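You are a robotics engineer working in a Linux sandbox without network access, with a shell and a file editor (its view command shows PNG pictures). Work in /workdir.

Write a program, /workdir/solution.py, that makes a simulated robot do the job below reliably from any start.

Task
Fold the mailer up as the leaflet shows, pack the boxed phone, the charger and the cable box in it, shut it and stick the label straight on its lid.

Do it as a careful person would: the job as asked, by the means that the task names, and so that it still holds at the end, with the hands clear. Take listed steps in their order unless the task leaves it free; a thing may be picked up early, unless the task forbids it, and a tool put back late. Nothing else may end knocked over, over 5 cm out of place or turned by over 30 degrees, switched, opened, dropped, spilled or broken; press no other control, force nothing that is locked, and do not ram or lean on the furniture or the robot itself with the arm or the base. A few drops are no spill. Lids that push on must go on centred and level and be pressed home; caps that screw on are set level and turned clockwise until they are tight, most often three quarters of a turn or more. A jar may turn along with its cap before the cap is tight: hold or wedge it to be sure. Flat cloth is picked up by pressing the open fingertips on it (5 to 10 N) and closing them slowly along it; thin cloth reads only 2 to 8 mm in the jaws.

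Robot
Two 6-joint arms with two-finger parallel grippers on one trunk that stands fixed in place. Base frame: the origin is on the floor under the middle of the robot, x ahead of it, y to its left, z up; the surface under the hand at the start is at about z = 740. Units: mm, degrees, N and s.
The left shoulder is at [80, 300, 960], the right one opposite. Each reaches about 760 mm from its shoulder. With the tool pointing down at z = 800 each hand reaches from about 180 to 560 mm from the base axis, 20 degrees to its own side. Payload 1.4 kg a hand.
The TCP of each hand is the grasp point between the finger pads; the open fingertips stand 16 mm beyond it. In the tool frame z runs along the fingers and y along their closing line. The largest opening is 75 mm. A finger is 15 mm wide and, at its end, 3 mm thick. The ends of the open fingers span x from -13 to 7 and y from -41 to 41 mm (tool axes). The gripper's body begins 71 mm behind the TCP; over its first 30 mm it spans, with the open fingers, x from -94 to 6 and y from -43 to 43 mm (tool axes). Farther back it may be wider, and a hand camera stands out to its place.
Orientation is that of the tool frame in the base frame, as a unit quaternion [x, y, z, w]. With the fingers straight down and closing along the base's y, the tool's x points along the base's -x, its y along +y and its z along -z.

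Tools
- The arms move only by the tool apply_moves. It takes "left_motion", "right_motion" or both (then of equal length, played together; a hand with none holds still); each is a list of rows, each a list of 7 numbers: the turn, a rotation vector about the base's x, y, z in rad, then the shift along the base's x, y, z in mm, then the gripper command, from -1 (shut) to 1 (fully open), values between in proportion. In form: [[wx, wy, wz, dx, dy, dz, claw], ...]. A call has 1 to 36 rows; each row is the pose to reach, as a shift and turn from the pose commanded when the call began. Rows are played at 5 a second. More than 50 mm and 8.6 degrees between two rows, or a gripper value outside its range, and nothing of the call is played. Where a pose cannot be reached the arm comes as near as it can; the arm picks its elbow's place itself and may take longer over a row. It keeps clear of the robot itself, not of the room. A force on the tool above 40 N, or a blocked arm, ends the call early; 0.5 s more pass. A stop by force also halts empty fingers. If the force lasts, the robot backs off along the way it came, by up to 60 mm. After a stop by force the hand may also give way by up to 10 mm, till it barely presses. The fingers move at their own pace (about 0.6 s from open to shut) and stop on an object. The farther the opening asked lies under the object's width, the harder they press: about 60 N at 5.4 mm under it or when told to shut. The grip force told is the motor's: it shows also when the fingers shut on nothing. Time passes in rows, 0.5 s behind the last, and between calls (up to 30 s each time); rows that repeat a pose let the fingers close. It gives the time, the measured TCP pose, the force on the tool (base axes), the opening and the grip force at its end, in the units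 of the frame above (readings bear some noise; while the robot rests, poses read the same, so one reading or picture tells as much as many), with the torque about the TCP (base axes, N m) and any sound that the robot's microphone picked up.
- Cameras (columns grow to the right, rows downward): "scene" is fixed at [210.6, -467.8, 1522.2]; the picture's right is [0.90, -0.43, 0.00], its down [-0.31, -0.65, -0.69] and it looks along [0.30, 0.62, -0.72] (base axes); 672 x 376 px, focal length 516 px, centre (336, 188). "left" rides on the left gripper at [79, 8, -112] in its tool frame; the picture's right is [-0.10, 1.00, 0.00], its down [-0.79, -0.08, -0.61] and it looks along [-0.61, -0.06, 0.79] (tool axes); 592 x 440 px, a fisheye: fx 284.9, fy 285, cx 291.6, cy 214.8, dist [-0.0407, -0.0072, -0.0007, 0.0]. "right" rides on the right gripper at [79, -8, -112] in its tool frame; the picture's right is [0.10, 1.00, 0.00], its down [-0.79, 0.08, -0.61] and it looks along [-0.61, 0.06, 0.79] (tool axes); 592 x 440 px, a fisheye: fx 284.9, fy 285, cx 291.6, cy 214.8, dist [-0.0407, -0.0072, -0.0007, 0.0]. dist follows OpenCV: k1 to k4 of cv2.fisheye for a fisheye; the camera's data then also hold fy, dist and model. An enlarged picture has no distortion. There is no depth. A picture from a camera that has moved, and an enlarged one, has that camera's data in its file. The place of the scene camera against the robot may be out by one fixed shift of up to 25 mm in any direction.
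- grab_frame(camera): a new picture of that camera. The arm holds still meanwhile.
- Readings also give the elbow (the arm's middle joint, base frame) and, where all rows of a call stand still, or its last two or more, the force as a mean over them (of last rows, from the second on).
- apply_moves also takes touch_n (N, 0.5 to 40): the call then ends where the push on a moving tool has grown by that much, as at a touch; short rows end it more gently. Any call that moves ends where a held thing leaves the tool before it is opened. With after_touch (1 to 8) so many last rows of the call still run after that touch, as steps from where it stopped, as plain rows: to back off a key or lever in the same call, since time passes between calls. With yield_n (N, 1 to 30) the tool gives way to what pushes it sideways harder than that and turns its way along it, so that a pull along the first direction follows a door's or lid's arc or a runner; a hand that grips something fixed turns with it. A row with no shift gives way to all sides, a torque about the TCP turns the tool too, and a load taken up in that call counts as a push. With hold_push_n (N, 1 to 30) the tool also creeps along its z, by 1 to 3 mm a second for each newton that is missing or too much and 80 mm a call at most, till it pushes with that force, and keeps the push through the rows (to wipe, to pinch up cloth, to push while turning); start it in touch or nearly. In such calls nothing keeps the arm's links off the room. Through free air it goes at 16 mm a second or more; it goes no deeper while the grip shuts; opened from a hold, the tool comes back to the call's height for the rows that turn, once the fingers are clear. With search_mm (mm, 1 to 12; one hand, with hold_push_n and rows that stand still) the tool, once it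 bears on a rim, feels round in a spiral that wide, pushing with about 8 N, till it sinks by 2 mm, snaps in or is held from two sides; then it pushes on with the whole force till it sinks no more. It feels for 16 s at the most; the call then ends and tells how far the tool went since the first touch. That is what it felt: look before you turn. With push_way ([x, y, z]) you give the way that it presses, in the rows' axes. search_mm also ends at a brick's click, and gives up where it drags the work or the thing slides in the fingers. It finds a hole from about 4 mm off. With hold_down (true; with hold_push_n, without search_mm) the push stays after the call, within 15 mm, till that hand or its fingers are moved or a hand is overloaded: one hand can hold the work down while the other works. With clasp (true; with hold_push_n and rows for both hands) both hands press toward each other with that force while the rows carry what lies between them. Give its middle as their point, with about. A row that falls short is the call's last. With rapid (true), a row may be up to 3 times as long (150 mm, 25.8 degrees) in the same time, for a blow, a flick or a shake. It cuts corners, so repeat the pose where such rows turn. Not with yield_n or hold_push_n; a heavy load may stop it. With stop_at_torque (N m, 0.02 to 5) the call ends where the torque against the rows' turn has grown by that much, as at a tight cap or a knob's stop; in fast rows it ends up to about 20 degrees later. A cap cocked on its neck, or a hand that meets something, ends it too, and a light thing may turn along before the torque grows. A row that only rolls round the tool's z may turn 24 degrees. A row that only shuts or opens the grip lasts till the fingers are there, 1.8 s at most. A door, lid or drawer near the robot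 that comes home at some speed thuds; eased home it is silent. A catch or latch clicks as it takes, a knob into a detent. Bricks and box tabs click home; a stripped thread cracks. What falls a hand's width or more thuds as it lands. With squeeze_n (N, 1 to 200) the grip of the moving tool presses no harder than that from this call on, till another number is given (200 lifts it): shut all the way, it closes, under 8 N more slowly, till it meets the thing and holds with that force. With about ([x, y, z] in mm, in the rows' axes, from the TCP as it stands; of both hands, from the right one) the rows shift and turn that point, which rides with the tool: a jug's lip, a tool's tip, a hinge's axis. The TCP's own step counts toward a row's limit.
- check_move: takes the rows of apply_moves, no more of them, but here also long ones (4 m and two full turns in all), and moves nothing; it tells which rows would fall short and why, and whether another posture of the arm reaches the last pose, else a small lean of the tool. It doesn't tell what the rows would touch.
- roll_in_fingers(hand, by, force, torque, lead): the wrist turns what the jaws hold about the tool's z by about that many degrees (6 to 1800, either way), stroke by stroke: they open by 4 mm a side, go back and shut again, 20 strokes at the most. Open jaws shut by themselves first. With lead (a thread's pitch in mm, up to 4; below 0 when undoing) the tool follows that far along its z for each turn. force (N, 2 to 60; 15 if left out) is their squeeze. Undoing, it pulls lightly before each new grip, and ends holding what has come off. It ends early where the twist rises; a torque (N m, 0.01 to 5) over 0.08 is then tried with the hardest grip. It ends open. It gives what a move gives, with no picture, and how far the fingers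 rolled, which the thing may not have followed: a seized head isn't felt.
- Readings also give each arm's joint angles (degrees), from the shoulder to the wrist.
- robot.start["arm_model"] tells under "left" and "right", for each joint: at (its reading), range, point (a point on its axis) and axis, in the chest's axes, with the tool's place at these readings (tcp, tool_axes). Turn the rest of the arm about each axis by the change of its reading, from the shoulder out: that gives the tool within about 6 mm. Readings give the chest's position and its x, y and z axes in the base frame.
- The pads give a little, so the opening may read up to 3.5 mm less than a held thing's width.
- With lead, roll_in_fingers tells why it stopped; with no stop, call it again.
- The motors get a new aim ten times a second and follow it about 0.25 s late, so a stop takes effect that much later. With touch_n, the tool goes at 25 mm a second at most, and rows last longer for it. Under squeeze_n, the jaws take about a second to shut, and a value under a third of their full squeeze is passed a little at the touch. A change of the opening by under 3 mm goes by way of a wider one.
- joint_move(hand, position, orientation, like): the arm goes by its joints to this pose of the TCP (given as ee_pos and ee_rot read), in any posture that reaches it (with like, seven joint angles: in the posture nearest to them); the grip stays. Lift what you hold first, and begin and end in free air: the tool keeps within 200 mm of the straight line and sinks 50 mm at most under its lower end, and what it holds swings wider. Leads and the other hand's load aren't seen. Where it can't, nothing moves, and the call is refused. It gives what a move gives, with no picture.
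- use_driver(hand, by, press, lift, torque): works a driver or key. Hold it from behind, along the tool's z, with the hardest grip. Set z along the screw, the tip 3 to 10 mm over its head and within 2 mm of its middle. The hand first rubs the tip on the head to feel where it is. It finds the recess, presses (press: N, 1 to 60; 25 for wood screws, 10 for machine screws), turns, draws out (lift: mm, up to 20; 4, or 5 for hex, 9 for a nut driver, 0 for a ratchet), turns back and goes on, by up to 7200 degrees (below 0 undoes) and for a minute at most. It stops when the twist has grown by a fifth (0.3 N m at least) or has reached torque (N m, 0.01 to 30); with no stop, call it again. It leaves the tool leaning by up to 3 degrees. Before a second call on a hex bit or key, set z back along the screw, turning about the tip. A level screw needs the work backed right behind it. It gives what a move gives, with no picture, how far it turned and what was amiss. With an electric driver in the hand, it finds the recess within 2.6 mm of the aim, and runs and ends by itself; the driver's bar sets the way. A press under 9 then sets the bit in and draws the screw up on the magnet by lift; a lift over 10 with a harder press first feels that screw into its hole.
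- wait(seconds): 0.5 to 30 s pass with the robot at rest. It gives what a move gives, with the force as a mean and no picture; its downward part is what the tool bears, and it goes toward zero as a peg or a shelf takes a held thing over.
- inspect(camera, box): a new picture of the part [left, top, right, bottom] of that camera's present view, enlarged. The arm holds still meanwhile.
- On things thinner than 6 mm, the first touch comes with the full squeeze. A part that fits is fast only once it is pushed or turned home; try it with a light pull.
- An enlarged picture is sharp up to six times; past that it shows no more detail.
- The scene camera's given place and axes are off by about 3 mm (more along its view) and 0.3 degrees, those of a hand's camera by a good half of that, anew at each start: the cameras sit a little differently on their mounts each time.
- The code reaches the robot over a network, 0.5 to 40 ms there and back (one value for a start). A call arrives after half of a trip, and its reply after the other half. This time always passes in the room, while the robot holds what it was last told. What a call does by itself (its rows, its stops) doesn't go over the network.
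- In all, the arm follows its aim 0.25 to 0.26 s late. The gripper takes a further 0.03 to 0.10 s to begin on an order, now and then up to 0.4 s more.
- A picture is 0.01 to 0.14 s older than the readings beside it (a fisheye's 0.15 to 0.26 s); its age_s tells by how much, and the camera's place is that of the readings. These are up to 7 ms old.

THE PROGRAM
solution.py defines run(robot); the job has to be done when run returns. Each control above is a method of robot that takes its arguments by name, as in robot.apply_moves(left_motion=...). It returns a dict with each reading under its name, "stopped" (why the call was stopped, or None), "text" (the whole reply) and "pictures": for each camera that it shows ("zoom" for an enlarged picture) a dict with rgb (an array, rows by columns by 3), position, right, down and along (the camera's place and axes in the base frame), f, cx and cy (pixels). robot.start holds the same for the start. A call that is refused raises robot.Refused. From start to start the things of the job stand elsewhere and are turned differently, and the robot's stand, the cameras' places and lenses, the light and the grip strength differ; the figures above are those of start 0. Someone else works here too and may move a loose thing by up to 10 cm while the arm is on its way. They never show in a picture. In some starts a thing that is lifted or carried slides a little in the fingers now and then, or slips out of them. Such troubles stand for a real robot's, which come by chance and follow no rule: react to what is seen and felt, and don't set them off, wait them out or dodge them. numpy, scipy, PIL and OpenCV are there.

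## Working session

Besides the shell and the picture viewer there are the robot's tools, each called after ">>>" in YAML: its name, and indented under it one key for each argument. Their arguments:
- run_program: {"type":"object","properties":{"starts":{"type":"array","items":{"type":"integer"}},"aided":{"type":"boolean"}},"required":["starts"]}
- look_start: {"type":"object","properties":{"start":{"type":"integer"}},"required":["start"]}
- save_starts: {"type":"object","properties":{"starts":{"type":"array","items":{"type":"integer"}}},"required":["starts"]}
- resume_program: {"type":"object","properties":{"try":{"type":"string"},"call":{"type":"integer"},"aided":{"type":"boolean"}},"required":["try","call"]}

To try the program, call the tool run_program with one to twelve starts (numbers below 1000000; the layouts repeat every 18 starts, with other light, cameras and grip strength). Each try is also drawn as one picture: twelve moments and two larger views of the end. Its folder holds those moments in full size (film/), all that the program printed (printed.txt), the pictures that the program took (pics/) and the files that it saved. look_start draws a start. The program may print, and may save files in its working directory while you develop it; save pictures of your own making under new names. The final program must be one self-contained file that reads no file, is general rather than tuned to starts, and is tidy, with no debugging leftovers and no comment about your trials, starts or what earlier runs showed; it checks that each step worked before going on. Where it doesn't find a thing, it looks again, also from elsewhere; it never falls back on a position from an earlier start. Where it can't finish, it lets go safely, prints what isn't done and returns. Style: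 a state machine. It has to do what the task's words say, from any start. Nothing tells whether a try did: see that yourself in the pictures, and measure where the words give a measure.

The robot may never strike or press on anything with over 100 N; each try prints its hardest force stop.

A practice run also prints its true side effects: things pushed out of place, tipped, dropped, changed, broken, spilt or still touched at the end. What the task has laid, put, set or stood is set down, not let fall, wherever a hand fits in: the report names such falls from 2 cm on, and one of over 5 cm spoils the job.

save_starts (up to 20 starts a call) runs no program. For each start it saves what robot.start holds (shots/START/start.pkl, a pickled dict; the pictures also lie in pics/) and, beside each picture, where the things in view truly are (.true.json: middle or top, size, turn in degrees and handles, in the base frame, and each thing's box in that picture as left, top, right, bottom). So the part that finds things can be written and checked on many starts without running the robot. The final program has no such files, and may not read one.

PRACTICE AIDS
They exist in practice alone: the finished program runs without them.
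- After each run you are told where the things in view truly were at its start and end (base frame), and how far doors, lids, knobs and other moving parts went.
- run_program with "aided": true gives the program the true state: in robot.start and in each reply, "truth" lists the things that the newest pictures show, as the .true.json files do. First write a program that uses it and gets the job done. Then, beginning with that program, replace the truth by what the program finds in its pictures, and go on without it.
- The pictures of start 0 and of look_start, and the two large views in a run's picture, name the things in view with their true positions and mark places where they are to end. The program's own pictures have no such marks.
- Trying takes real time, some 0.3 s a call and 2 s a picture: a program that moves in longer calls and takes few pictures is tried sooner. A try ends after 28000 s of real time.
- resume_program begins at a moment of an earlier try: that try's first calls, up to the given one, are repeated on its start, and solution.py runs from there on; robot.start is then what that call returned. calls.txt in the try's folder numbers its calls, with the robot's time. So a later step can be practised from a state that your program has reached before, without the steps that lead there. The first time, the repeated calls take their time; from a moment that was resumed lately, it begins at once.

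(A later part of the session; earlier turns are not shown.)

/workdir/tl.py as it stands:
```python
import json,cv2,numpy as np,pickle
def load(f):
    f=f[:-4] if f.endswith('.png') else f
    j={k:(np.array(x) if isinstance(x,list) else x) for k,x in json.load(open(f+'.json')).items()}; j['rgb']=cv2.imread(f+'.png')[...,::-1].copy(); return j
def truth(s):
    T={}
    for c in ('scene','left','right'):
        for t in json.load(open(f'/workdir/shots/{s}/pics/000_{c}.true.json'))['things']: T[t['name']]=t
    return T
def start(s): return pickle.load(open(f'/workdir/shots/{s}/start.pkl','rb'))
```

```bash
cd /workdir; cat src/f_eyes.py; cat runs/081_start10/solution.py 2>/dev/null | head -80
```

```text
# ---------------------------------------------------------------- finding things

LENS = vec(79, 0, -112)                             # a hand's camera in its tool frame
CLEAR_SIGHT = unit(vec(-0.33, 0, 1))                # the way it looks past the fingers
HALF_SIZE = {"phone": vec(28, 65, 10), "cable box": vec(17, 40, 9), "charger": vec(20, 24, 13), "label": vec(30, 42, 0),
             "feeder": vec(60, 59, 37.5)}
GOODS = ("phone", "cable box", "charger")


def looking(eye, target, up=(-1, 0, 0)):
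    """Tool pose from which the camera at eye sees a target past the fingers, with the picture's top toward up."""
    sight = unit(target - eye)
    return tip_at(eye, axes(sight, cross(sight, vec(*up))) @ axes(CLEAR_SIGHT, (0, 1, 0)).T, LENS)


def ramp(x, low, high):
    return np.clip((x - low) / (high - low), 0, 1)


def tinted(name, red, blue, light):
    """How well pixels fit a thing, by the logarithms of their redness, blueness and brightness against the table's."""
    if name == "table":
        return ramp(np.hypot(red, blue), 0.14, 0.09) * ramp(light, 0.6, 0.4)
    if name == "phone":
        return ramp(blue - 0.3 * red, 0.08, 0.3)
    if name == "cable box":
        return ramp(red + blue, -0.25, -0.65) * ramp(red, 0.05, -0.05) * ramp(light, -0.15, 0.15)
    if name == "charger":
        return ramp(red, 0.53, 0.68) * ramp(blue, -0.35, -0.5)
    neutral = ramp(np.hypot(red - 0.16, blue + 0.19), 0.2, 0.12)
    return neutral * (ramp(light, 0.4, 0.85) if name == "label" else ramp(light, 0.45, 0.3))


def match(values, outline, place, levels):
    """Move a place (yaw, x, y), in ever finer steps, to where values(P) falls most from within outline(place) to
    beyond it. levels give the step and span of the shift and of the turn. Returns the place, that fall and the share
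    of the outline that is in sight."""
    for step, span, turn_step, turn_span in levels:
        grid = np.arange(-span, span + 0.01, step)
        shifts = np.stack(np.meshgrid(grid, grid, [0.0]), -1).reshape(-1, 1, 3)
        found = []
        for yaw in place[0] + np.arange(-turn_span, turn_span + 0.01, turn_step):
            Q, X = outline(yaw, *place[1:])
            fall = values(Q - max(step, 1.5) * X + shifts) - values(Q + max(step, 1.5) * X + shifts)
            k = np.argmax(np.nansum(fall, 1))
            found.append((np.nansum(fall[k]) / len(Q), np.isfinite(fall[k]).mean(), vec(yaw, *(place[1:] + shifts[k, 0, :2]))))
        score, seen, place = max(found, key=lambda item: item[0])
    return place, score, seen


def box_outline(half, foot, eye):
    """The outline that a box standing at the height foot shows from eye."""
    X = np.repeat(vec((1, 0, 0), (0, 1, 0), (-1, 0, 0), (0, -1, 0)), 8, 0)
    Q = (X + cross(UP, X) * np.tile(np.linspace(-0.85, 0.85, 8), 4)[:, None]) * half

    def outline(yaw, x, y):
        R = yaw_turn(yaw)
        P, out = Q @ R.T + (x, y, foot), X @ R.T
        return P + np.outer(((eye - P) * out).sum(1) < 0, 2 * half[2] * UP), out
    return outline


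class Eyes:
    """Finds the mailer and the things round it, and follows the mailer's shape."""

    # Where the left hand's camera goes to look round, and what it looks at; the right hand mirrors it.
    LOOKOUTS = [((230, 170, 1120), (400, 90, 740)), ((290, 280, 1100), (520, 300, 740)), ((250, 290, 1080), (300, 300, 740))]

    def __init__(self, rig):
        self.rig, self.world = rig, rig.world
        self.table_colour = {}
        self.table_edges = None                             # x of the near one, y of the left one

    def reader(self, view, name):
        """What tells for points how well a view shows a thing's colour there; nan where they are hidden."""
        colour, shown = view.colour + 3, view.maps[..., 3] > 0
        if name == "mailer":
            image = view.maps[..., 2]
        else:
            r, g, b = colour.transpose(2, 0, 1)
            table = shown & (b > 1.25 * r) & (b > 1.08 * g) & (b < 1.9 * r) & (b > 35)
            if table.mean() > 0.08 or view.camera not in self.table_colour:
                self.table_colour[view.camera] = np.median(colour[table if table.any() else shown], 0)
            r, g, b = np.log(colour / self.table_colour[view.camera]).transpose(2, 0, 1)
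            image = tinted(name, r - g, b - g, g)
            if name in HALF_SIZE:
                image = cv2.morphologyEx(image, cv2.MORPH_CLOSE, np.ones((5, 5), np.uint8))
        pic, image = self.world.pic(view), np.where(shown, image, np.nan).astype(np.float32)

        def values(P):
            px = project(P.reshape(-1, 3), pic).astype(np.float32).reshape(*P.shape[:2], 2)
            return cv2.remap(image, px[..., 0], px[..., 1], cv2.INTER_LINEAR, borderValue=np.nan)
        return values

    def look_round(self, aside=0.0):
        """Pictures of the whole table, from places that lie up to so many millimetres from the usual ones."""
        rig, views = self.rig, []
        for eye, target in self.LOOKOUTS:
            eye = eye + aside * rig.rng.uniform((-0.3, -0.3, -1), (1, 1, 0))
            stops = {hand: [Stop(looking(eye * (1, SIDE[hand], 1), vec(*target) * (1, SIDE[hand], 1)))] for hand in HANDS}
            if views:
                rig.move(220, **stops)
            else:
                for hand in sorted(HANDS, key=lambda hand: SIDE[hand] * self.world.tool(hand)[1, 3]):
                    rig.travel(hand, stops[hand])
            views += [rig.view(hand) for hand in HANDS]
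        return views + [rig.view("scene")]

    def seek_mailer(self, view, place, span, turn_span):
        """Where a view shows the mailer, in the shape that it has, within these spans of a place; how clearly."""
        world, eye = self.world, self.world.pic(view)["position"]
        shape = panel_frames(np.eye(4), world.angles)

        def outline(*place):
            M = standing(place, world.table + HALF_CARD)
            _, Q, X, kind = visible_edges({name: M @ F for name, F in shape.items()}, eye)
            pick = np.flatnonzero(kind == AGAINST_ROOM)
            pick = pick[np.linspace(0, len(pick) - 1, 70).astype(int)]
            return Q[pick], X[pick]
        levels = [(16, span, 8, turn_span), (6, 18, 3, 6), (2.5, 5, 1, 2)]
        return match(self.reader(view, "mailer"), outline, place, levels)[:2]

    def find_blank(self, views):
        """Find the flat blank in the pictures of a look round, and set the cameras right by it."""
        world, views = self.world, views[:2] + views[-1:]
        found = [self.seek_mailer(view, vec(0, 400, 0), 224, 176) for view in views]
        world.x[30:33], clearness = max(found, key=lambda item: item[1])
        if clearness < 0.3:
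            raise Trouble("the blank is not to be seen")
        for view in views:
            world.aim(view, 2.5 if view.camera == "scene" else 10)
        scene = views[-1]
        world.x[27:30] += cross(np.radians(scene.rest[:3]), world.mailer[:3, 3] - scene.raw["position"])
        scene.rest[:] = 0
        found, sought = world.fit(views, (12, 8, 5, 3, 2, 2))
        if found.sum() < 0.5 * sought.sum() + 30:
            raise Trouble("the pictures do not agree on the blank")

    def calibrate(self):
        """Look at the blank from close by, in postures like those of the work."""
        centre = np.clip(apply(self.world.mailer, (0, 30, 0)) + (10, 0, 0), (300, -40, 0), (440, 60, 0))
        for tilt, roll, at in ((25, 50, (0, 120, 870)), (20, -40, (-40, 115, 860)), (30, 0, (20, 95, 850))):
            self.rig.move(200, **{hand: [Stop(pose(centre + vec(*at) * (1, s, 1), yaw_turn(-35 * s) @ turn((0, -tilt, 0)) @ yaw_turn(roll * s) @ DOWN))]
                                  for hand, s in SIDE.items()})
            views = [self.rig.view(hand) for hand in HANDS]
            for view in views:
                self.world.aim(view, 3)
            self.world.fit(views)

    def spot(self, views, name, foot, near=(480, 0), radius=620):
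        """The pose of one of the goods or of the label, lying at the height foot within radius of near; None if no view shows it."""
        half, found = HALF_SIZE[name], []
        grid = TABLE_GRID + (foot + half[2]) * UP
        for view in views:
            values, eye = self.reader(view, name), self.world.pic(view)["position"]
            image = np.nan_to_num(values(grid)) * (np.linalg.norm(grid[..., :2] - near, axis=-1) < radius + half[1])
            image *= np.linalg.norm((grid - eye)[..., :2], axis=-1) < 1.6 * (eye[2] - foot)
            _, _, stats, middles = cv2.connectedComponentsWithStats((image > 0.5).astype(np.uint8))
            for area, middle in zip(stats[1:, 4] * CELL ** 2 / (4 * half[0] * half[1]), middles[1:]):
                if 0.3 < area < 2.4:
                    start = vec(0, *(grid[0, 0, :2] + CELL * middle[::-1]))
                    levels = [(4, 24, 10, 90), (1.5, 4.5, 3, 9), (0.5, 1.5, 0.75, 2.25)]
                    place, fall, seen = match(values, box_outline(half, foot, eye), start, levels)
                    if seen > 0.5 and fall > 0.3 * seen:
                        found.append((fall * (1.5 - np.linalg.norm(eye - vec(*place[1:], foot)) / 2000), place))
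        return standing(max(found, key=lambda item: item[0])[1], foot + half[2]) if found else None

    def find_good(self, views, name, **where):
        G = self.spot(views, name, self.world.table, **where)
        if G is not None:
            self.rig.boxes[name] = G, HALF_SIZE[name]
        return G is not None

    def find_label(self, views, **where):
        """Find the label, and its feeder under the end that is stuck on."""
        L = self.spot(views, "label", self.world.table + 2 * HALF_SIZE["feeder"][2], **where)
        if L is None:
            return False
        beside = np.array([[(x, s * y, 0) for x in (-45, 45) for y in (40, 60, 80)] for s in (1, -1)])
        dark = np.nansum([self.reader(view, "feeder")(apply(L, beside)) for view in views], (0, 2))
        L = L @ pose((0, 0, 0), yaw_turn(180 * (dark[1] > dark[0])))
        self.rig.boxes["label"] = L, HALF_SIZE["label"] + UP
        self.rig.boxes["feeder"] = L @ pose((0, 41, -HALF_SIZE["feeder"][2])), HALF_SIZE["feeder"]
        return True

    def find_room(self, views):
        """Find the table's edges, the leaflet and whatever else stands about, by where the views show the bare table."""
        boxes, table = self.rig.boxes, self.world.table
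        readers = [self.reader(view, "table") for view in views]

        def bare(height):
            shown = [cv2.erode((np.nan_to_num(values(TABLE_GRID + (table + height) * UP)) > 0.5).astype(np.uint8), np.ones((2, 2), np.uint8))
                     for values in readers]
            return np.max(shown, 0)
        blank = np.zeros(TABLE_GRID.shape[:2], np.uint8)
        for name, F in self.world.frames().items():
            cv2.fillPoly(blank, [cells(apply(F, np.insert(PANELS[name]["poly"], 2, 0, 1))).round().astype(np.int32)], 1)
        _, parts, stats, _ = cv2.connectedComponentsWithStats(bare(0) | cv2.dilate(blank, np.ones((3, 3), np.uint8)))
        taken = (parts != 1 + np.argmax(stats[1:, 4])).astype(np.float32)
        x, y = TABLE_GRID[..., 0], TABLE_GRID[..., 1]
        self.table_edges = x[np.argmax(taken[:, 70:170].mean(1) < 0.6), 0], y[0, np.flatnonzero(taken[40:120].mean(0) < 0.6)[-1]]

        def foot(yaw, x, y):
            Q = np.array([(0, v, 0) for v in range(-190, 191, 20)] + [(u, v, 0) for u in (15, 35, 55) for v in (-205, 205)], float)
            return apply(standing((yaw, x, y), 0), Q), np.where(Q[:, :1] == 0, (-1, 0, 0), np.sign(Q) * (0, 1, 0)) @ yaw_turn(yaw).T
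        place = match(lambda P: on_map(taken, P), foot, vec(0, 690, 0), [(12, 168, 4, 28), (5, 15, 1.5, 4.5)])[0]
        boxes["leaflet"] = standing(place, table) @ pose((0, 0, 0), turn((0, -50, 0))) @ pose((190, 0, -30)), vec(190, 210, 30)
        unknown = (x > self.table_edges[0] + 15) & (y < self.table_edges[1] - 15) & (x < min(place[1], 700))
        unknown &= cv2.dilate(blank, np.ones((9, 9), np.uint8)) == 0
        for G, half in boxes.values():
            unknown &= box_distance(apply(inverse(G), TABLE_GRID + (table + 10) * UP), 0, half) > 28
        self.rig.clutter = []
        for height, top in ((0, 50), (60, 135)):
            unknown &= bare(height) == 0
            solid = cv2.morphologyEx(unknown.astype(np.uint8), cv2.MORPH_OPEN, np.ones((3, 3), np.uint8))
            self.rig.clutter.append((table + top, np.minimum(CELL * cv2.distanceTransform(1 - solid, cv2.DIST_L2, 5), 999)))

    def track(self, views, moved=(1, 3), **ranges):
        """Bring the mailer's place and shape up to date from views. It may have turned and shifted by about moved, and the
        hinges named lie within their ranges. If the views do not fit then, it is sought farther away."""
        world = self.world
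        x, P = world.x.copy(), world.P.copy()
        for span, turn_span in ((0, 0), (32, 8), (128, 40)):
            if span < 3 * moved[1] - 20:
                continue
            world.x, world.P = x.copy(), P.copy()
            for view in views:
                view.rest[:] = 0
            if span:
                world.x[30:33] = max((self.seek_mailer(view, world.place, span, turn_span) for view in views), key=lambda item: item[1])[0]
            world.loosen(*((2, 6) if span else moved))
            for name in HINGES:
                world.P[World.HINGE[name], World.HINGE[name]] += 1.5 ** 2 * (abs(world.angles[name]) > 5)
            if ranges:
                for name, (low, high) in ranges.items():
                    world.expect(name, np.clip(world.angles[name], low, high), (high - low) / 3)
                for name, (low, high) in ranges.items():
                    world.scan(views, name, low, high)
            found, sought = world.fit(views)
            if found.sum() > 0.55 * sought.sum():
                return
        world.x, world.P = x, P
        raise Trouble("the mailer is not where or as it should be")

    def lookout(self, hand, target, distance=290.0):
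        """Take a hand, with shut fingers, to where its camera has a good view of a point."""
        rig, clouds, other = self.rig, {}, self.rig.posture(OTHER[hand])

        def cost(x):
            eye = target + distance * unit(vec(x[0], x[1] * SIDE[hand], 1))
            stop = Stop(looking(eye, target, polar(180 + x[2] * SIDE[hand])))
            rated, posture = rig.rate(hand, [stop], clouds)
            room = shortfall(posture.from_arm(other), 25, 60) * (1 if OTHER[hand] in rig.busy else 0.03)
            return rated + room + ((x[0] + 0.4) / 0.3) ** 2 + ((x[1] - 0.6) / 0.3) ** 2 + (x[2] / 50) ** 2, stop
        rated, stop, _ = search(cost, [(-0.8, 0.3), (-0.2, 1.2), (-80, 40)], rig.rng, 24)
        if rated >= PROHIBITIVE:
            raise Trouble(f"the {hand} hand finds no place to look from")
        rig.travel(hand, [stop])
        return rig.view(hand)

    def review(self, hand, moved=(3, 10), **ranges):
        """Look at the whole mailer with a hand's camera and the scene camera."""
        target = apply(self.world.mailer, (0, 70, 40))
        self.track([self.lookout(hand, target), self.rig.close_up(target, 190)], moved, **ranges)
import sys; sys.path.insert(0,'/workdir')
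from dbg import *
def lab(job,tag,cam=None):
    rig=job.rig; r=rig.robot; w=job.world
    if getattr(job,'dry',0): return
    if cam: rig.view(cam)
    else: rig.close_up(vec(*r.truth['label']['centre']),70)
    t=r.fresh.get('label'); print(tag,r.n,t and {k:t[k] for k in ('centre','yaw','tilt','foot_top_z','size')},t and apply(inverse(w.mailer),t['centre']),r.mailer(),r.angles().get('lid'))
def run(robot):
    job,resumed=restore(robot); rig=job.rig; w=rig.world; f=job.labeller; robot=rig.robot
    w.x[30:33]=-87,392,-12
    for h,a in rig.arms.items(): a.command=a.q+SAG; a.checks=0; rig.goal[h]=None
    keep=dict(rig.boxes); truth_boxes(rig); rig.boxes={k:v for k,v in rig.boxes.items() if k in('crossbar','feeder','label')}; rig.boxes['leaflet']=keep['leaflet']
    for k in range(2):
        for h in HANDS: rig.fly(h,Stop(pose((330+30*k,(220-30*k)*SIDE[h],930-30*k),DOWN),0))
    way,lay=f.taking_way(); h=way.hand; o=OTHER[h]; print(desc(w,way),'\n',desc(w,lay))
    rig.travel(h,way.stops); lab(job,'ready',h); f.take(way); lab(job,'taken')
    press=f.pressing_way([(0,25)],[o],lambda way:f.crowding(way,lay.part(0,4))); print(desc(w,press),f.crowding(press,lay.part(0,4)))
    rig.fly(h,lay.stops[0]); rig.busy.add(h); rig.fly(o,shifted(press.stops[0],40)); refit(job,o,(1,3)); lab(job,'over',o); checkpoint(job,'over')
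    for s in lay.build()[1:4]: rig.go(h,[s],20); lab(job,'lower',o)
    st=press.build(); rig.go(o,[st[1]],80); f.land(o,st[2]); lab(job,'pressed')
    s=lay.build(); rig.follow({h:[shifted(s[3],0,8)]},4); lab(job,'opened'); rig.go(h,[shifted(s[3],25,10)],10); lab(job,'drawn'); rig.go(h,[s[4]],40); lab(job,'away',h)
    rig.go(o,[st[3],st[0]],40); lab(job,'done',o); checkpoint(job,'laid')
```

```bash
cd /workdir; cat src/d_world.py; cat t_job.py; cat fake.py | head -80
```

```text
# ---------------------------------------------------------------- what the pictures tell

class View:
    """A picture with the maps that edges are looked for in."""

    def __init__(self, camera, pic, hands, balls, q=None, way=None):
        self.camera, self.raw, self.q, self.way = camera, pic, q, way
        self.hands, self.balls = hands, balls
        self.rest = np.zeros(6)
        self.colour = cv2.GaussianBlur(pic["rgb"].astype(np.float32), (0, 0), 0.7)
        r, g, b = self.colour.transpose(2, 0, 1)
        total = r + g + b + 25
        hue = (g - b) / np.maximum(r - b, 4)
        card = (np.clip(((r - b) / total - 0.03) / 0.05, 0, 1) * np.clip((hue - 0.4) / 0.08, 0, 1)
                * np.clip((0.95 - hue) / 0.1, 0, 1) * np.clip((total - 110) / 40, 0, 1))
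        warmth = (r - b) / 110 / np.sqrt(np.maximum(cv2.blur(total, (9, 9)), 100) / 400)
        self.maps = np.dstack([np.sqrt(total / 400), warmth, card, self.unmasked()]).astype(np.float32)

    def unmasked(self):
        pic = self.raw
        mask = np.zeros(pic["rgb"].shape[:2], np.uint8)
        for T, opening in self.hands:
            for hull in gripper_hulls(opening):
                P = apply(T, hull)
                P = np.concatenate([p + (P - p) * f for p in P for f in (0.25, 0.5, 1)])
                P = P[(P - pic["position"]) @ pic["along"] > 5]
                if len(P) > 3:
                    cv2.fillConvexPoly(mask, cv2.convexHull(np.clip(project(P, pic), -3000, 3000).astype(np.int32)), 1)
        for centre, radius in self.balls:
            sight = unit(centre - pic["position"])
            across = unit(cross(sight, pic["down"]))
            P = centre + radius * np.array([across * c + cross(sight, across) * s for c, s, _ in map(polar, range(0, 360, 30))])
            if sight @ pic["along"] > 0.3:
                cv2.fillConvexPoly(mask, cv2.convexHull(np.clip(project(P, pic), -3000, 3000).astype(np.int32)), 1)
        free = 1 - cv2.dilate(mask, np.ones((7, 7), np.uint8))
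        free[:2] = free[-2:] = free[:, :2] = free[:, -2:] = 0
        if "dist" in pic:
            y, x = np.mgrid[:free.shape[0], :free.shape[1]]
            free[np.hypot(x - pic["cx"], y - pic["cy"]) > 0.98 * pic["f"]] = 0
        return free

    def sample(self, px):
        grid = px.astype(np.float32).reshape(-1, px.shape[-2], 2)
        return cv2.remap(self.maps, grid[..., 0], grid[..., 1], cv2.INTER_LINEAR).reshape(*px.shape[:-1], 4)

    def tip_mark(self, T):
        """How far, in the frame T of its shut gripper, the camera sits from its given place, by the fingertip's outline."""
        depth = np.arange(2, 22, 1.5)
        sides = [np.column_stack([np.full(len(depth), 6.5), s * (1.7 + 0.155 * depth), 16 - depth]) for s in (1, -1)]
        end = np.array([(6.5, y, 14.4) for y in (-0.6, -0.3, 0, 0.3, 0.6)])
        outward = np.concatenate([np.tile((0, s, 0), (len(depth), 1)) for s in (1, -1)] + [np.tile((0.5, 0, 0.9), (5, 1))])
        camera = apply(inverse(T), self.raw["position"])
        up = unit(cross(vec(0, 1, 0), TIP - camera))
        shifts = np.array([(0, y, 0) + up * h for y in np.arange(-4, 4.1, 0.2) for h in np.arange(-4, 4.1, 0.25)])
        colours = []
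        for s in (1, -1):
            P = np.concatenate([*sides, end]) + 0.8 * s * outward - shifts[:, None]
            px = project(apply(T, P.reshape(-1, 3)), self.raw).astype(np.float32).reshape(len(shifts), -1, 2)
            colours.append(cv2.remap(self.colour, px[..., 0], px[..., 1], cv2.INTER_LINEAR))
        body = project(apply(T, [(6.5, y, -14) for y in (-3, 3)]), self.raw).astype(int)
        grey = self.colour[body[:, 1], body[:, 0]].mean(0)
        contrast = np.linalg.norm(colours[0] - grey, axis=-1) - np.linalg.norm(colours[1] - grey, axis=-1)
        score = contrast[:, :-5].mean(1) + 0.5 * contrast[:, -5:].mean(1)
        return shifts[np.argmax(score)] if contrast[np.argmax(score), -5:].mean() > 30 else None

    def edge_strength(self, pic, Q, X, kind, reach):
        """Across each edge point: offsets in pixels, the strength of an edge there, usable or not, pixels per mm."""
        p = project(Q, pic)
        n = 2 * (project(Q + 0.5 * X, pic) - p)
        scale = np.linalg.norm(n, axis=1) + 1e-9
        t = np.arange(-reach - 4, reach + 4.01, 0.5)
        m = self.sample(p[:, None] + (n / scale[:, None])[:, None] * t[None, :, None])
        count = len(t) - 16

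        def at(d, channel):
            return m[:, 8 + d:8 + d + count, channel]
        light, warm, beyond = at(-2, 0) - at(2, 0), at(-2, 1) - at(2, 1), at(8, 2)
        free = np.minimum(np.minimum(at(-6, 3), at(6, 3)), at(0, 3)) > 0.99
        outline = (np.maximum(warm, 0) + 0.5 * np.maximum(light, 0) + 0.3 * np.maximum(-light, 0) * (1 - beyond)) * (1 - 0.6 * beyond)
        strength = np.where(kind[:, None] == AGAINST_ROOM, outline, 1.5 * np.hypot(light, 0.5 * warm))
        return t[8:8 + count], strength * (0.1 + 0.9 * at(-6, 2)) * free, free[:, count // 2], scale


class World:
    """Kalman filter over the arms' joint offsets (a lasting part and one that changes with the posture),
    the scene camera's mount, the mailer's place and its hinge angles."""

    OFFSET = {"left": slice(0, 6), "right": slice(12, 18)}
    LOCAL = {"left": slice(6, 12), "right": slice(18, 24)}
    SCENE = slice(24, 30)
    MAILER = slice(30, 34)                                  # yaw, x, y, height of the table
    HINGE = {name: 34 + k for k, name in enumerate(HINGES)}
    SIZE = 34 + len(HINGES)
    LOCAL_SIGMA = vec(0.15, 0.17, 0.22, 0.4, 0.4, 0.4)
    HAND_SCATTER = vec(0.1, 0.1, 0.1, 0.3, 0.3, 0.3)        # of a hand's camera about its calibrated pose

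    def __init__(self, arms):
        self.arms, self.shapes = arms, {}
        self.x = np.zeros(self.SIZE)
        self.x[33] = 740.0
        self.tip_marks = {hand: [] for hand in HANDS}       # shifts of a hand's camera on its mount, one a picture
        arm = [0.8, 0.8, 1.2, 2.5, 2.5, 2.5, *self.LOCAL_SIGMA]
        self.P = np.diag(vec(*arm, *arm, 0.3, 0.3, 0.3, 14, 14, 14, 5, 20, 20, 1, *[0.05] * len(HINGES)) ** 2)

    @property
    def table(self):
        return self.x[33]

    @property
    def place(self):
        return self.x[30:33].copy()

    @property
    def mailer(self):
        return standing(self.place, self.table + HALF_CARD)

    @property
    def angles(self):
        return {name: self.x[k] for name, k in self.HINGE.items()}

    def frames(self, place=None, **changed):
        """The panels' poses, if need be at another place or with other hinge angles."""
        key = self.x.tobytes(), place, tuple(sorted(changed.items()))
        if key not in self.shapes:
            if len(self.shapes) > 300:
                self.shapes.clear()
            self.shapes[key] = panel_frames(standing(place or self.place, self.table + HALF_CARD), {**self.angles, **changed})
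        return self.shapes[key]

    def doubt(self, name):
        return np.sqrt(self.P[self.HINGE[name], self.HINGE[name]])

    def reset(self, k, value, sigma):
        self.x[k] = value
        self.P[k, :] = self.P[:, k] = 0
        self.P[k, k] = sigma ** 2

    def expect(self, name, angle, sigma):
        self.reset(self.HINGE[name], angle, sigma)

    def loosen(self, turn_sigma, shift_sigma):
        """The mailer may have moved by about this much."""
        self.P[[30, 31, 32], [30, 31, 32]] += vec(turn_sigma, shift_sigma, shift_sigma) ** 2

    def offset(self, hand):
        return self.x[self.OFFSET[hand]] + self.x[self.LOCAL[hand]]

    def drift(self, hand, degrees):
        """An arm's joints have moved so far: what was known of its local offsets fades."""
        local, kept = self.LOCAL[hand], np.exp(-degrees / 70 - 0.03)
        self.x[local] *= kept
        self.P[local, :] *= kept
        self.P[:, local] *= kept
        self.P[local, local] += np.diag((1 - kept ** 2) * self.LOCAL_SIGMA ** 2)

    def true_joints(self, hand, q, way):
        return q + self.offset(hand) - LASH * way

    def tool(self, hand):
        arm = self.arms[hand]
        return self.correction(hand, arm.q, arm.way) @ arm.reading

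    def correction(self, hand, q, way):
        arm = self.arms[hand]
        return arm.forward(self.true_joints(hand, q, way)) @ inverse(arm.forward(q))

    def placed(self, view):
        """The picture with its camera's best known place, the point it turns about, and how the state moves it."""
        J = np.zeros((6, self.SIZE))
        if view.camera == "scene":
            J[:, self.SCENE] = np.eye(6)
            return moved(view.raw, twist(self.x[self.SCENE], view.raw["position"])), view.raw["position"], J
        arm, q = self.arms[view.camera], self.true_joints(view.camera, view.q, view.way)
        T = arm.forward(q)
        mount = np.median(self.tip_marks[view.camera] or [np.zeros(3)], 0)
        J[:, self.OFFSET[view.camera]] = J[:, self.LOCAL[view.camera]] = arm.jacobian(q, T[:3, 3])
        return moved(view.raw, twist(view.rest, T[:3, 3]) @ T @ pose(mount) @ inverse(arm.forward(view.q))), T[:3, 3], J

    def pic(self, view):
        return self.placed(view)[0]

    def support(self, views, frames, panels=None, reach=1.5):
        """How well the pictures show the edges of these panels: above 0 for each point with an edge, below without."""
        total = 0.0
        for view in views:
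            pic = self.pic(view)
            _, Q, X, kind = visible_edges(frames, pic["position"], panels)
            if len(Q):
                _, strength, free, _ = view.edge_strength(pic, Q, X, kind, reach)
                full = np.where(kind == AGAINST_ROOM, 0.3, 0.15)
                total += ((np.minimum(strength.max(1) / full, 1) - 0.35) * np.where(kind == AGAINST_ROOM, 1, 0.6) * free).sum()
        return total

    def scan(self, views, name, low, high, step=3.0, panels=None):
        """Set a hinge to the angle within low..high that the pictures support best."""
        tried = np.arange(low, high + 0.1, step)
        panels = PANELS[name]["carries"] if panels is None else panels
        scores = [self.support(views, self.frames(**{name: a}), panels, 2.0) for a in tried]
        best = int(np.argmax(scores))
        if scores[best] > 1.5:
            self.expect(name, tried[best], 2 * step)
        return scores[best]

    def aim(self, view, span):
        """Turn a picture's camera by up to span degrees so that the mailer's outline comes to lie on the card's."""
        pic, centre, _ = self.placed(view)
        _, Q, X, kind = visible_edges(self.frames(), pic["position"])
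        Q, X = Q[kind == AGAINST_ROOM][::2], X[kind == AGAINST_ROOM][::2]
        if len(Q) < 10:
            return
        for step, extent in ((1.0, span), (0.4, 1.0)):
            pic = self.pic(view)
            grid = np.arange(-extent, extent + 0.01, step)
            tried = np.array([pic["right"] * a + pic["down"] * b + pic["along"] * c
                              for a in grid for b in grid for c in (-extent / 2, 0, extent / 2)])
            width = np.linalg.norm(Q - pic["position"], axis=1)[:, None] * np.radians(step) * 1.2
            turns = Rotation.from_rotvec(-np.radians(tried)).as_matrix()
            P = np.einsum("kij,nj->kni", turns, np.concatenate([Q - X * width, Q + X * width]) - centre) + centre
            m = view.sample(project(P.reshape(-1, 3), pic).reshape(len(tried), -1, 2))
            within, beyond = m[:, :len(Q)], m[:, len(Q):]
            score = ((within[..., 2] - beyond[..., 2]) * within[..., 3] * beyond[..., 3]).sum(1)
            view.rest[:3] += tried[np.argmax(score - 0.02 * len(Q) * (np.linalg.norm(tried, axis=1) / span) ** 2)]

    def edge_equations(self, views, reach):
        """For each usable edge point: how the unknowns move it, its offset from the edge found, its weight, its panel."""
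        frames, parts = self.frames(), []
        for i, view in enumerate(views):
            pic, centre, by_state = self.placed(view)
            panel, Q, X, kind = visible_edges(frames, pic["position"])
            if not len(Q):
                continue
            t, strength, free, scale = view.edge_strength(pic, Q, X, kind, reach)
            peak = np.zeros(strength.shape, bool)
            peak[:, 1:-1] = (strength[:, 1:-1] >= strength[:, :-2]) & (strength[:, 1:-1] > strength[:, 2:])
            score = np.minimum(strength, 0.5) * peak * np.exp(-0.72 * (t / reach) ** 2)
            rows, j = np.arange(len(Q)), np.clip(score.argmax(1), 1, len(t) - 2)
            before, at, after = strength[rows, j - 1], strength[rows, j], strength[rows, j + 1]
            offset = t[j] + 0.25 * np.clip((before - after) / np.minimum(before - 2 * at + after, -1e-6), -1, 1)
            weight = np.clip((score[rows, j] > 0) * (at - 0.03) / 0.15, 0, 1) * np.where(kind == AGAINST_ROOM, 1, 0.35)
            G = X * scale[:, None]
            by_camera = -np.hstack([np.radians(cross(Q - centre, G)), G])
            J = np.zeros((len(Q), self.SIZE + 6 * len(views)))
            J[:, :self.SIZE] = by_camera @ by_state
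            J[:, self.SIZE + 6 * i:self.SIZE + 6 * i + 6] = by_camera
            J[:, self.MAILER] = np.column_stack([np.radians(cross(Q - frames["base"][:3, 3], G)[:, 2]), G])
            for name, k in self.HINGE.items():
                carried, F = np.isin(panel, PANELS[name]["carries"]), frames[name]
                swing = cross(F[:3, :3] @ PANELS[name]["axis"], Q[carried] - apply(F, PANELS[name]["hinge"]))
                J[carried, k] = np.radians((swing * G[carried]).sum(1))
            parts.append((J[free], offset[free], weight[free], panel[free]))
        return [np.concatenate(part) for part in zip(*parts)]

    def fit(self, views, reaches=(8, 5, 3, 2, 2), scatter=1.0):
        """Update the state from the mailer's edges in the views. Returns the edge points found and looked for, by panel."""
        sigma = np.concatenate([self.HAND_SCATTER * (scatter if v.camera != "scene" else 1e-3) for v in views])
        size = self.SIZE + len(sigma)
        prior = np.zeros((size, size))
        prior[:self.SIZE, :self.SIZE] = np.linalg.inv(self.P)
        prior[self.SIZE:, self.SIZE:] = np.diag(sigma ** -2.0)
        mean = np.concatenate([self.x, np.zeros(len(sigma))])
        found = sought = np.zeros(len(NAMES), int)
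        A = prior
        for reach in reaches:
            equations = self.edge_equations(views, reach)
            if not equations:
                break
            J, offset, weight, panel = equations
            x = np.concatenate([self.x] + [v.rest for v in views])
            step = np.zeros(size)
            for width in (0.7 * reach, 0.4 * reach, 0.3 * reach, max(0.6, 0.2 * reach)):
                W = weight / (1 + ((offset - J @ step) / width) ** 2) / (1.2 + 0.3 * width) ** 2
                A = J.T @ (J * W[:, None]) + prior
                step = np.linalg.solve(A, J.T @ (W * offset) - prior @ (x - mean))
            x += step
            self.x = x[:self.SIZE]
            for view, rest in zip(views, x[self.SIZE:].reshape(-1, 6)):
                view.rest = rest
            good = (weight > 0.05) & (np.abs(offset - J @ step) < 1.3)
            found, sought = np.bincount(panel[good], minlength=len(NAMES)), np.bincount(panel, minlength=len(NAMES))
        self.P = np.linalg.inv(A)[:self.SIZE, :self.SIZE]
        self.P = (self.P + self.P.T) / 2
        return found, sought

"""kinematic run of the whole state machine on layouts: python t_job.py 0,1,2 [last state]"""
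from fake import *
import sys,traceback
ROOMS=pickle.load(open('rooms.pkl','rb'))
def sim_job(n):
    job=fake_job(n); rig=job.rig; w=job.world; e=job.eyes; flat=card_cloud(w.frames())
    e.table_edges=(flat[:,0].min()+8,max(rig.boxes[g][0][1,3] for g in GOODS)+50)
    if n in ROOMS: _,boxes,rig.clutter,e.table_edges=ROOMS[n]; rig.boxes['leaflet']=boxes['leaflet']
    else: rig.boxes['leaflet']=pose(vec(flat[:,0].max()+35,0,740),turn([0,-50,0]))@pose((190,0,-30)),vec(190,210,30)
    job.done.add('survey'); e.track=lambda *a,**k:None; rig.view=rig.close_up=lambda *a,**k:None; rig.settle=lambda *a,**k:0; rig.take=lambda r:None
    rig.robot.r.wait=lambda **k:{'text':'','stopped':None}; e.find_good=e.find_label=lambda *a,**k:True
    def send(rows,options):
        rig.rows=getattr(rig,'rows',0)+len(rows)+2.5
        for h,(c,g,way) in rows[-1].items():
            a=rig.arms[h]; a.command,a.grip,a.way,a.opening,a.squeeze=c,g,way,max(g,3*(h in rig.busy or 0)),10
            a.q=(a.solve(rig.goal[h].T)-w.offset(h)+LASH*way) if rig.goal[h] else c-SAG-FRICTION*way; a.reading=a.forward(a.q)
        rig.heard='click'
    rig.send=send
    for h in sorted(HANDS,key=lambda h:SIDE[h]*w.tool(h)[1,3]): rig.park(h)
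    return job
def one(n):
    job=sim_job(n); w=job.world; out=[f'{n}:{w.place.astype(int)}']; real=job.step; slide=job.mover.slide; T0=time.process_time()
    def sl(route):
        slide(route); m=job.mover; P=card_cloud(w.frames()); P=P[P[:,2]<770]
        out.append(f'>{np.array([wrap(w.place[0]),*w.place[1:]]).astype(int)}'+''.join(f'!{g[:3]}' for g in GOODS if g not in job.done and any(box_distance(apply(inverse(job.rig.boxes[g][0]),card_cloud(w.frames(place=tuple(p)))),0,job.rig.boxes[g][1]).min()<1 for p in route[:14])))
    job.mover.slide=sl
    def step(*s):
        t=time.process_time(); out.append(''.join(s)); real(*s); out.append(f'({time.process_time()-t:.0f})')
        if len(sys.argv)>2 and s[0]==sys.argv[2]: raise KeyboardInterrupt
    job.step=step
    try: job.run()
    except KeyboardInterrupt: pass
    except Exception as x: out.append('FAIL '+(str(x) if isinstance(x,Trouble) else traceback.format_exc()[-600:]))
    return ' '.join(' '.join(out).split()).replace('[ ','[')+f' cpu{time.process_time()-T0:.0f}'
if __name__=='__main__':
    from multiprocessing import Pool
    for o in Pool(2).imap(one,eval(sys.argv[1])): print(o,flush=True)
from dbg import *
import tl
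class Fake:
    class Refused(Exception): pass
    def __init__(s,n): s.start=tl.start(n)
def fake_job(n,M=None):
    job=Job(Spy(Fake(n))); rig=job.rig; T=tl.truth(n); m=T['mailer']; rig.world.x[30:33]=[m['yaw'],*m['centre'][:2]]
    truth_boxes(rig,T)
    if M is not None: rig.world.x[30:33]=M
    def send(rows,options):
        rig.rows=getattr(rig,'rows',0)+len(rows)+2.5
        for h,(c,g,way) in rows[-1].items():
            a=rig.arms[h]; a.command,a.grip,a.way,a.opening=c,g,way,g; a.q=c-SAG-FRICTION*way; a.reading=a.forward(a.q)
    rig.send=send
    return job
def desc(w,way):
    M=inverse(w.mailer); out=[]
    for T in way.posture.T[[1,-1]]:
        L=M@T; b=-L[:3,2]; out.append(f'tip{apply(L,TIP)} az{heading(b):.0f} tilt{np.degrees(np.arccos(b[2])):.0f} x{L[:3,0]}')
    return f'{way.hand} {way.cost:.1f} '+' -> '.join(out)
```

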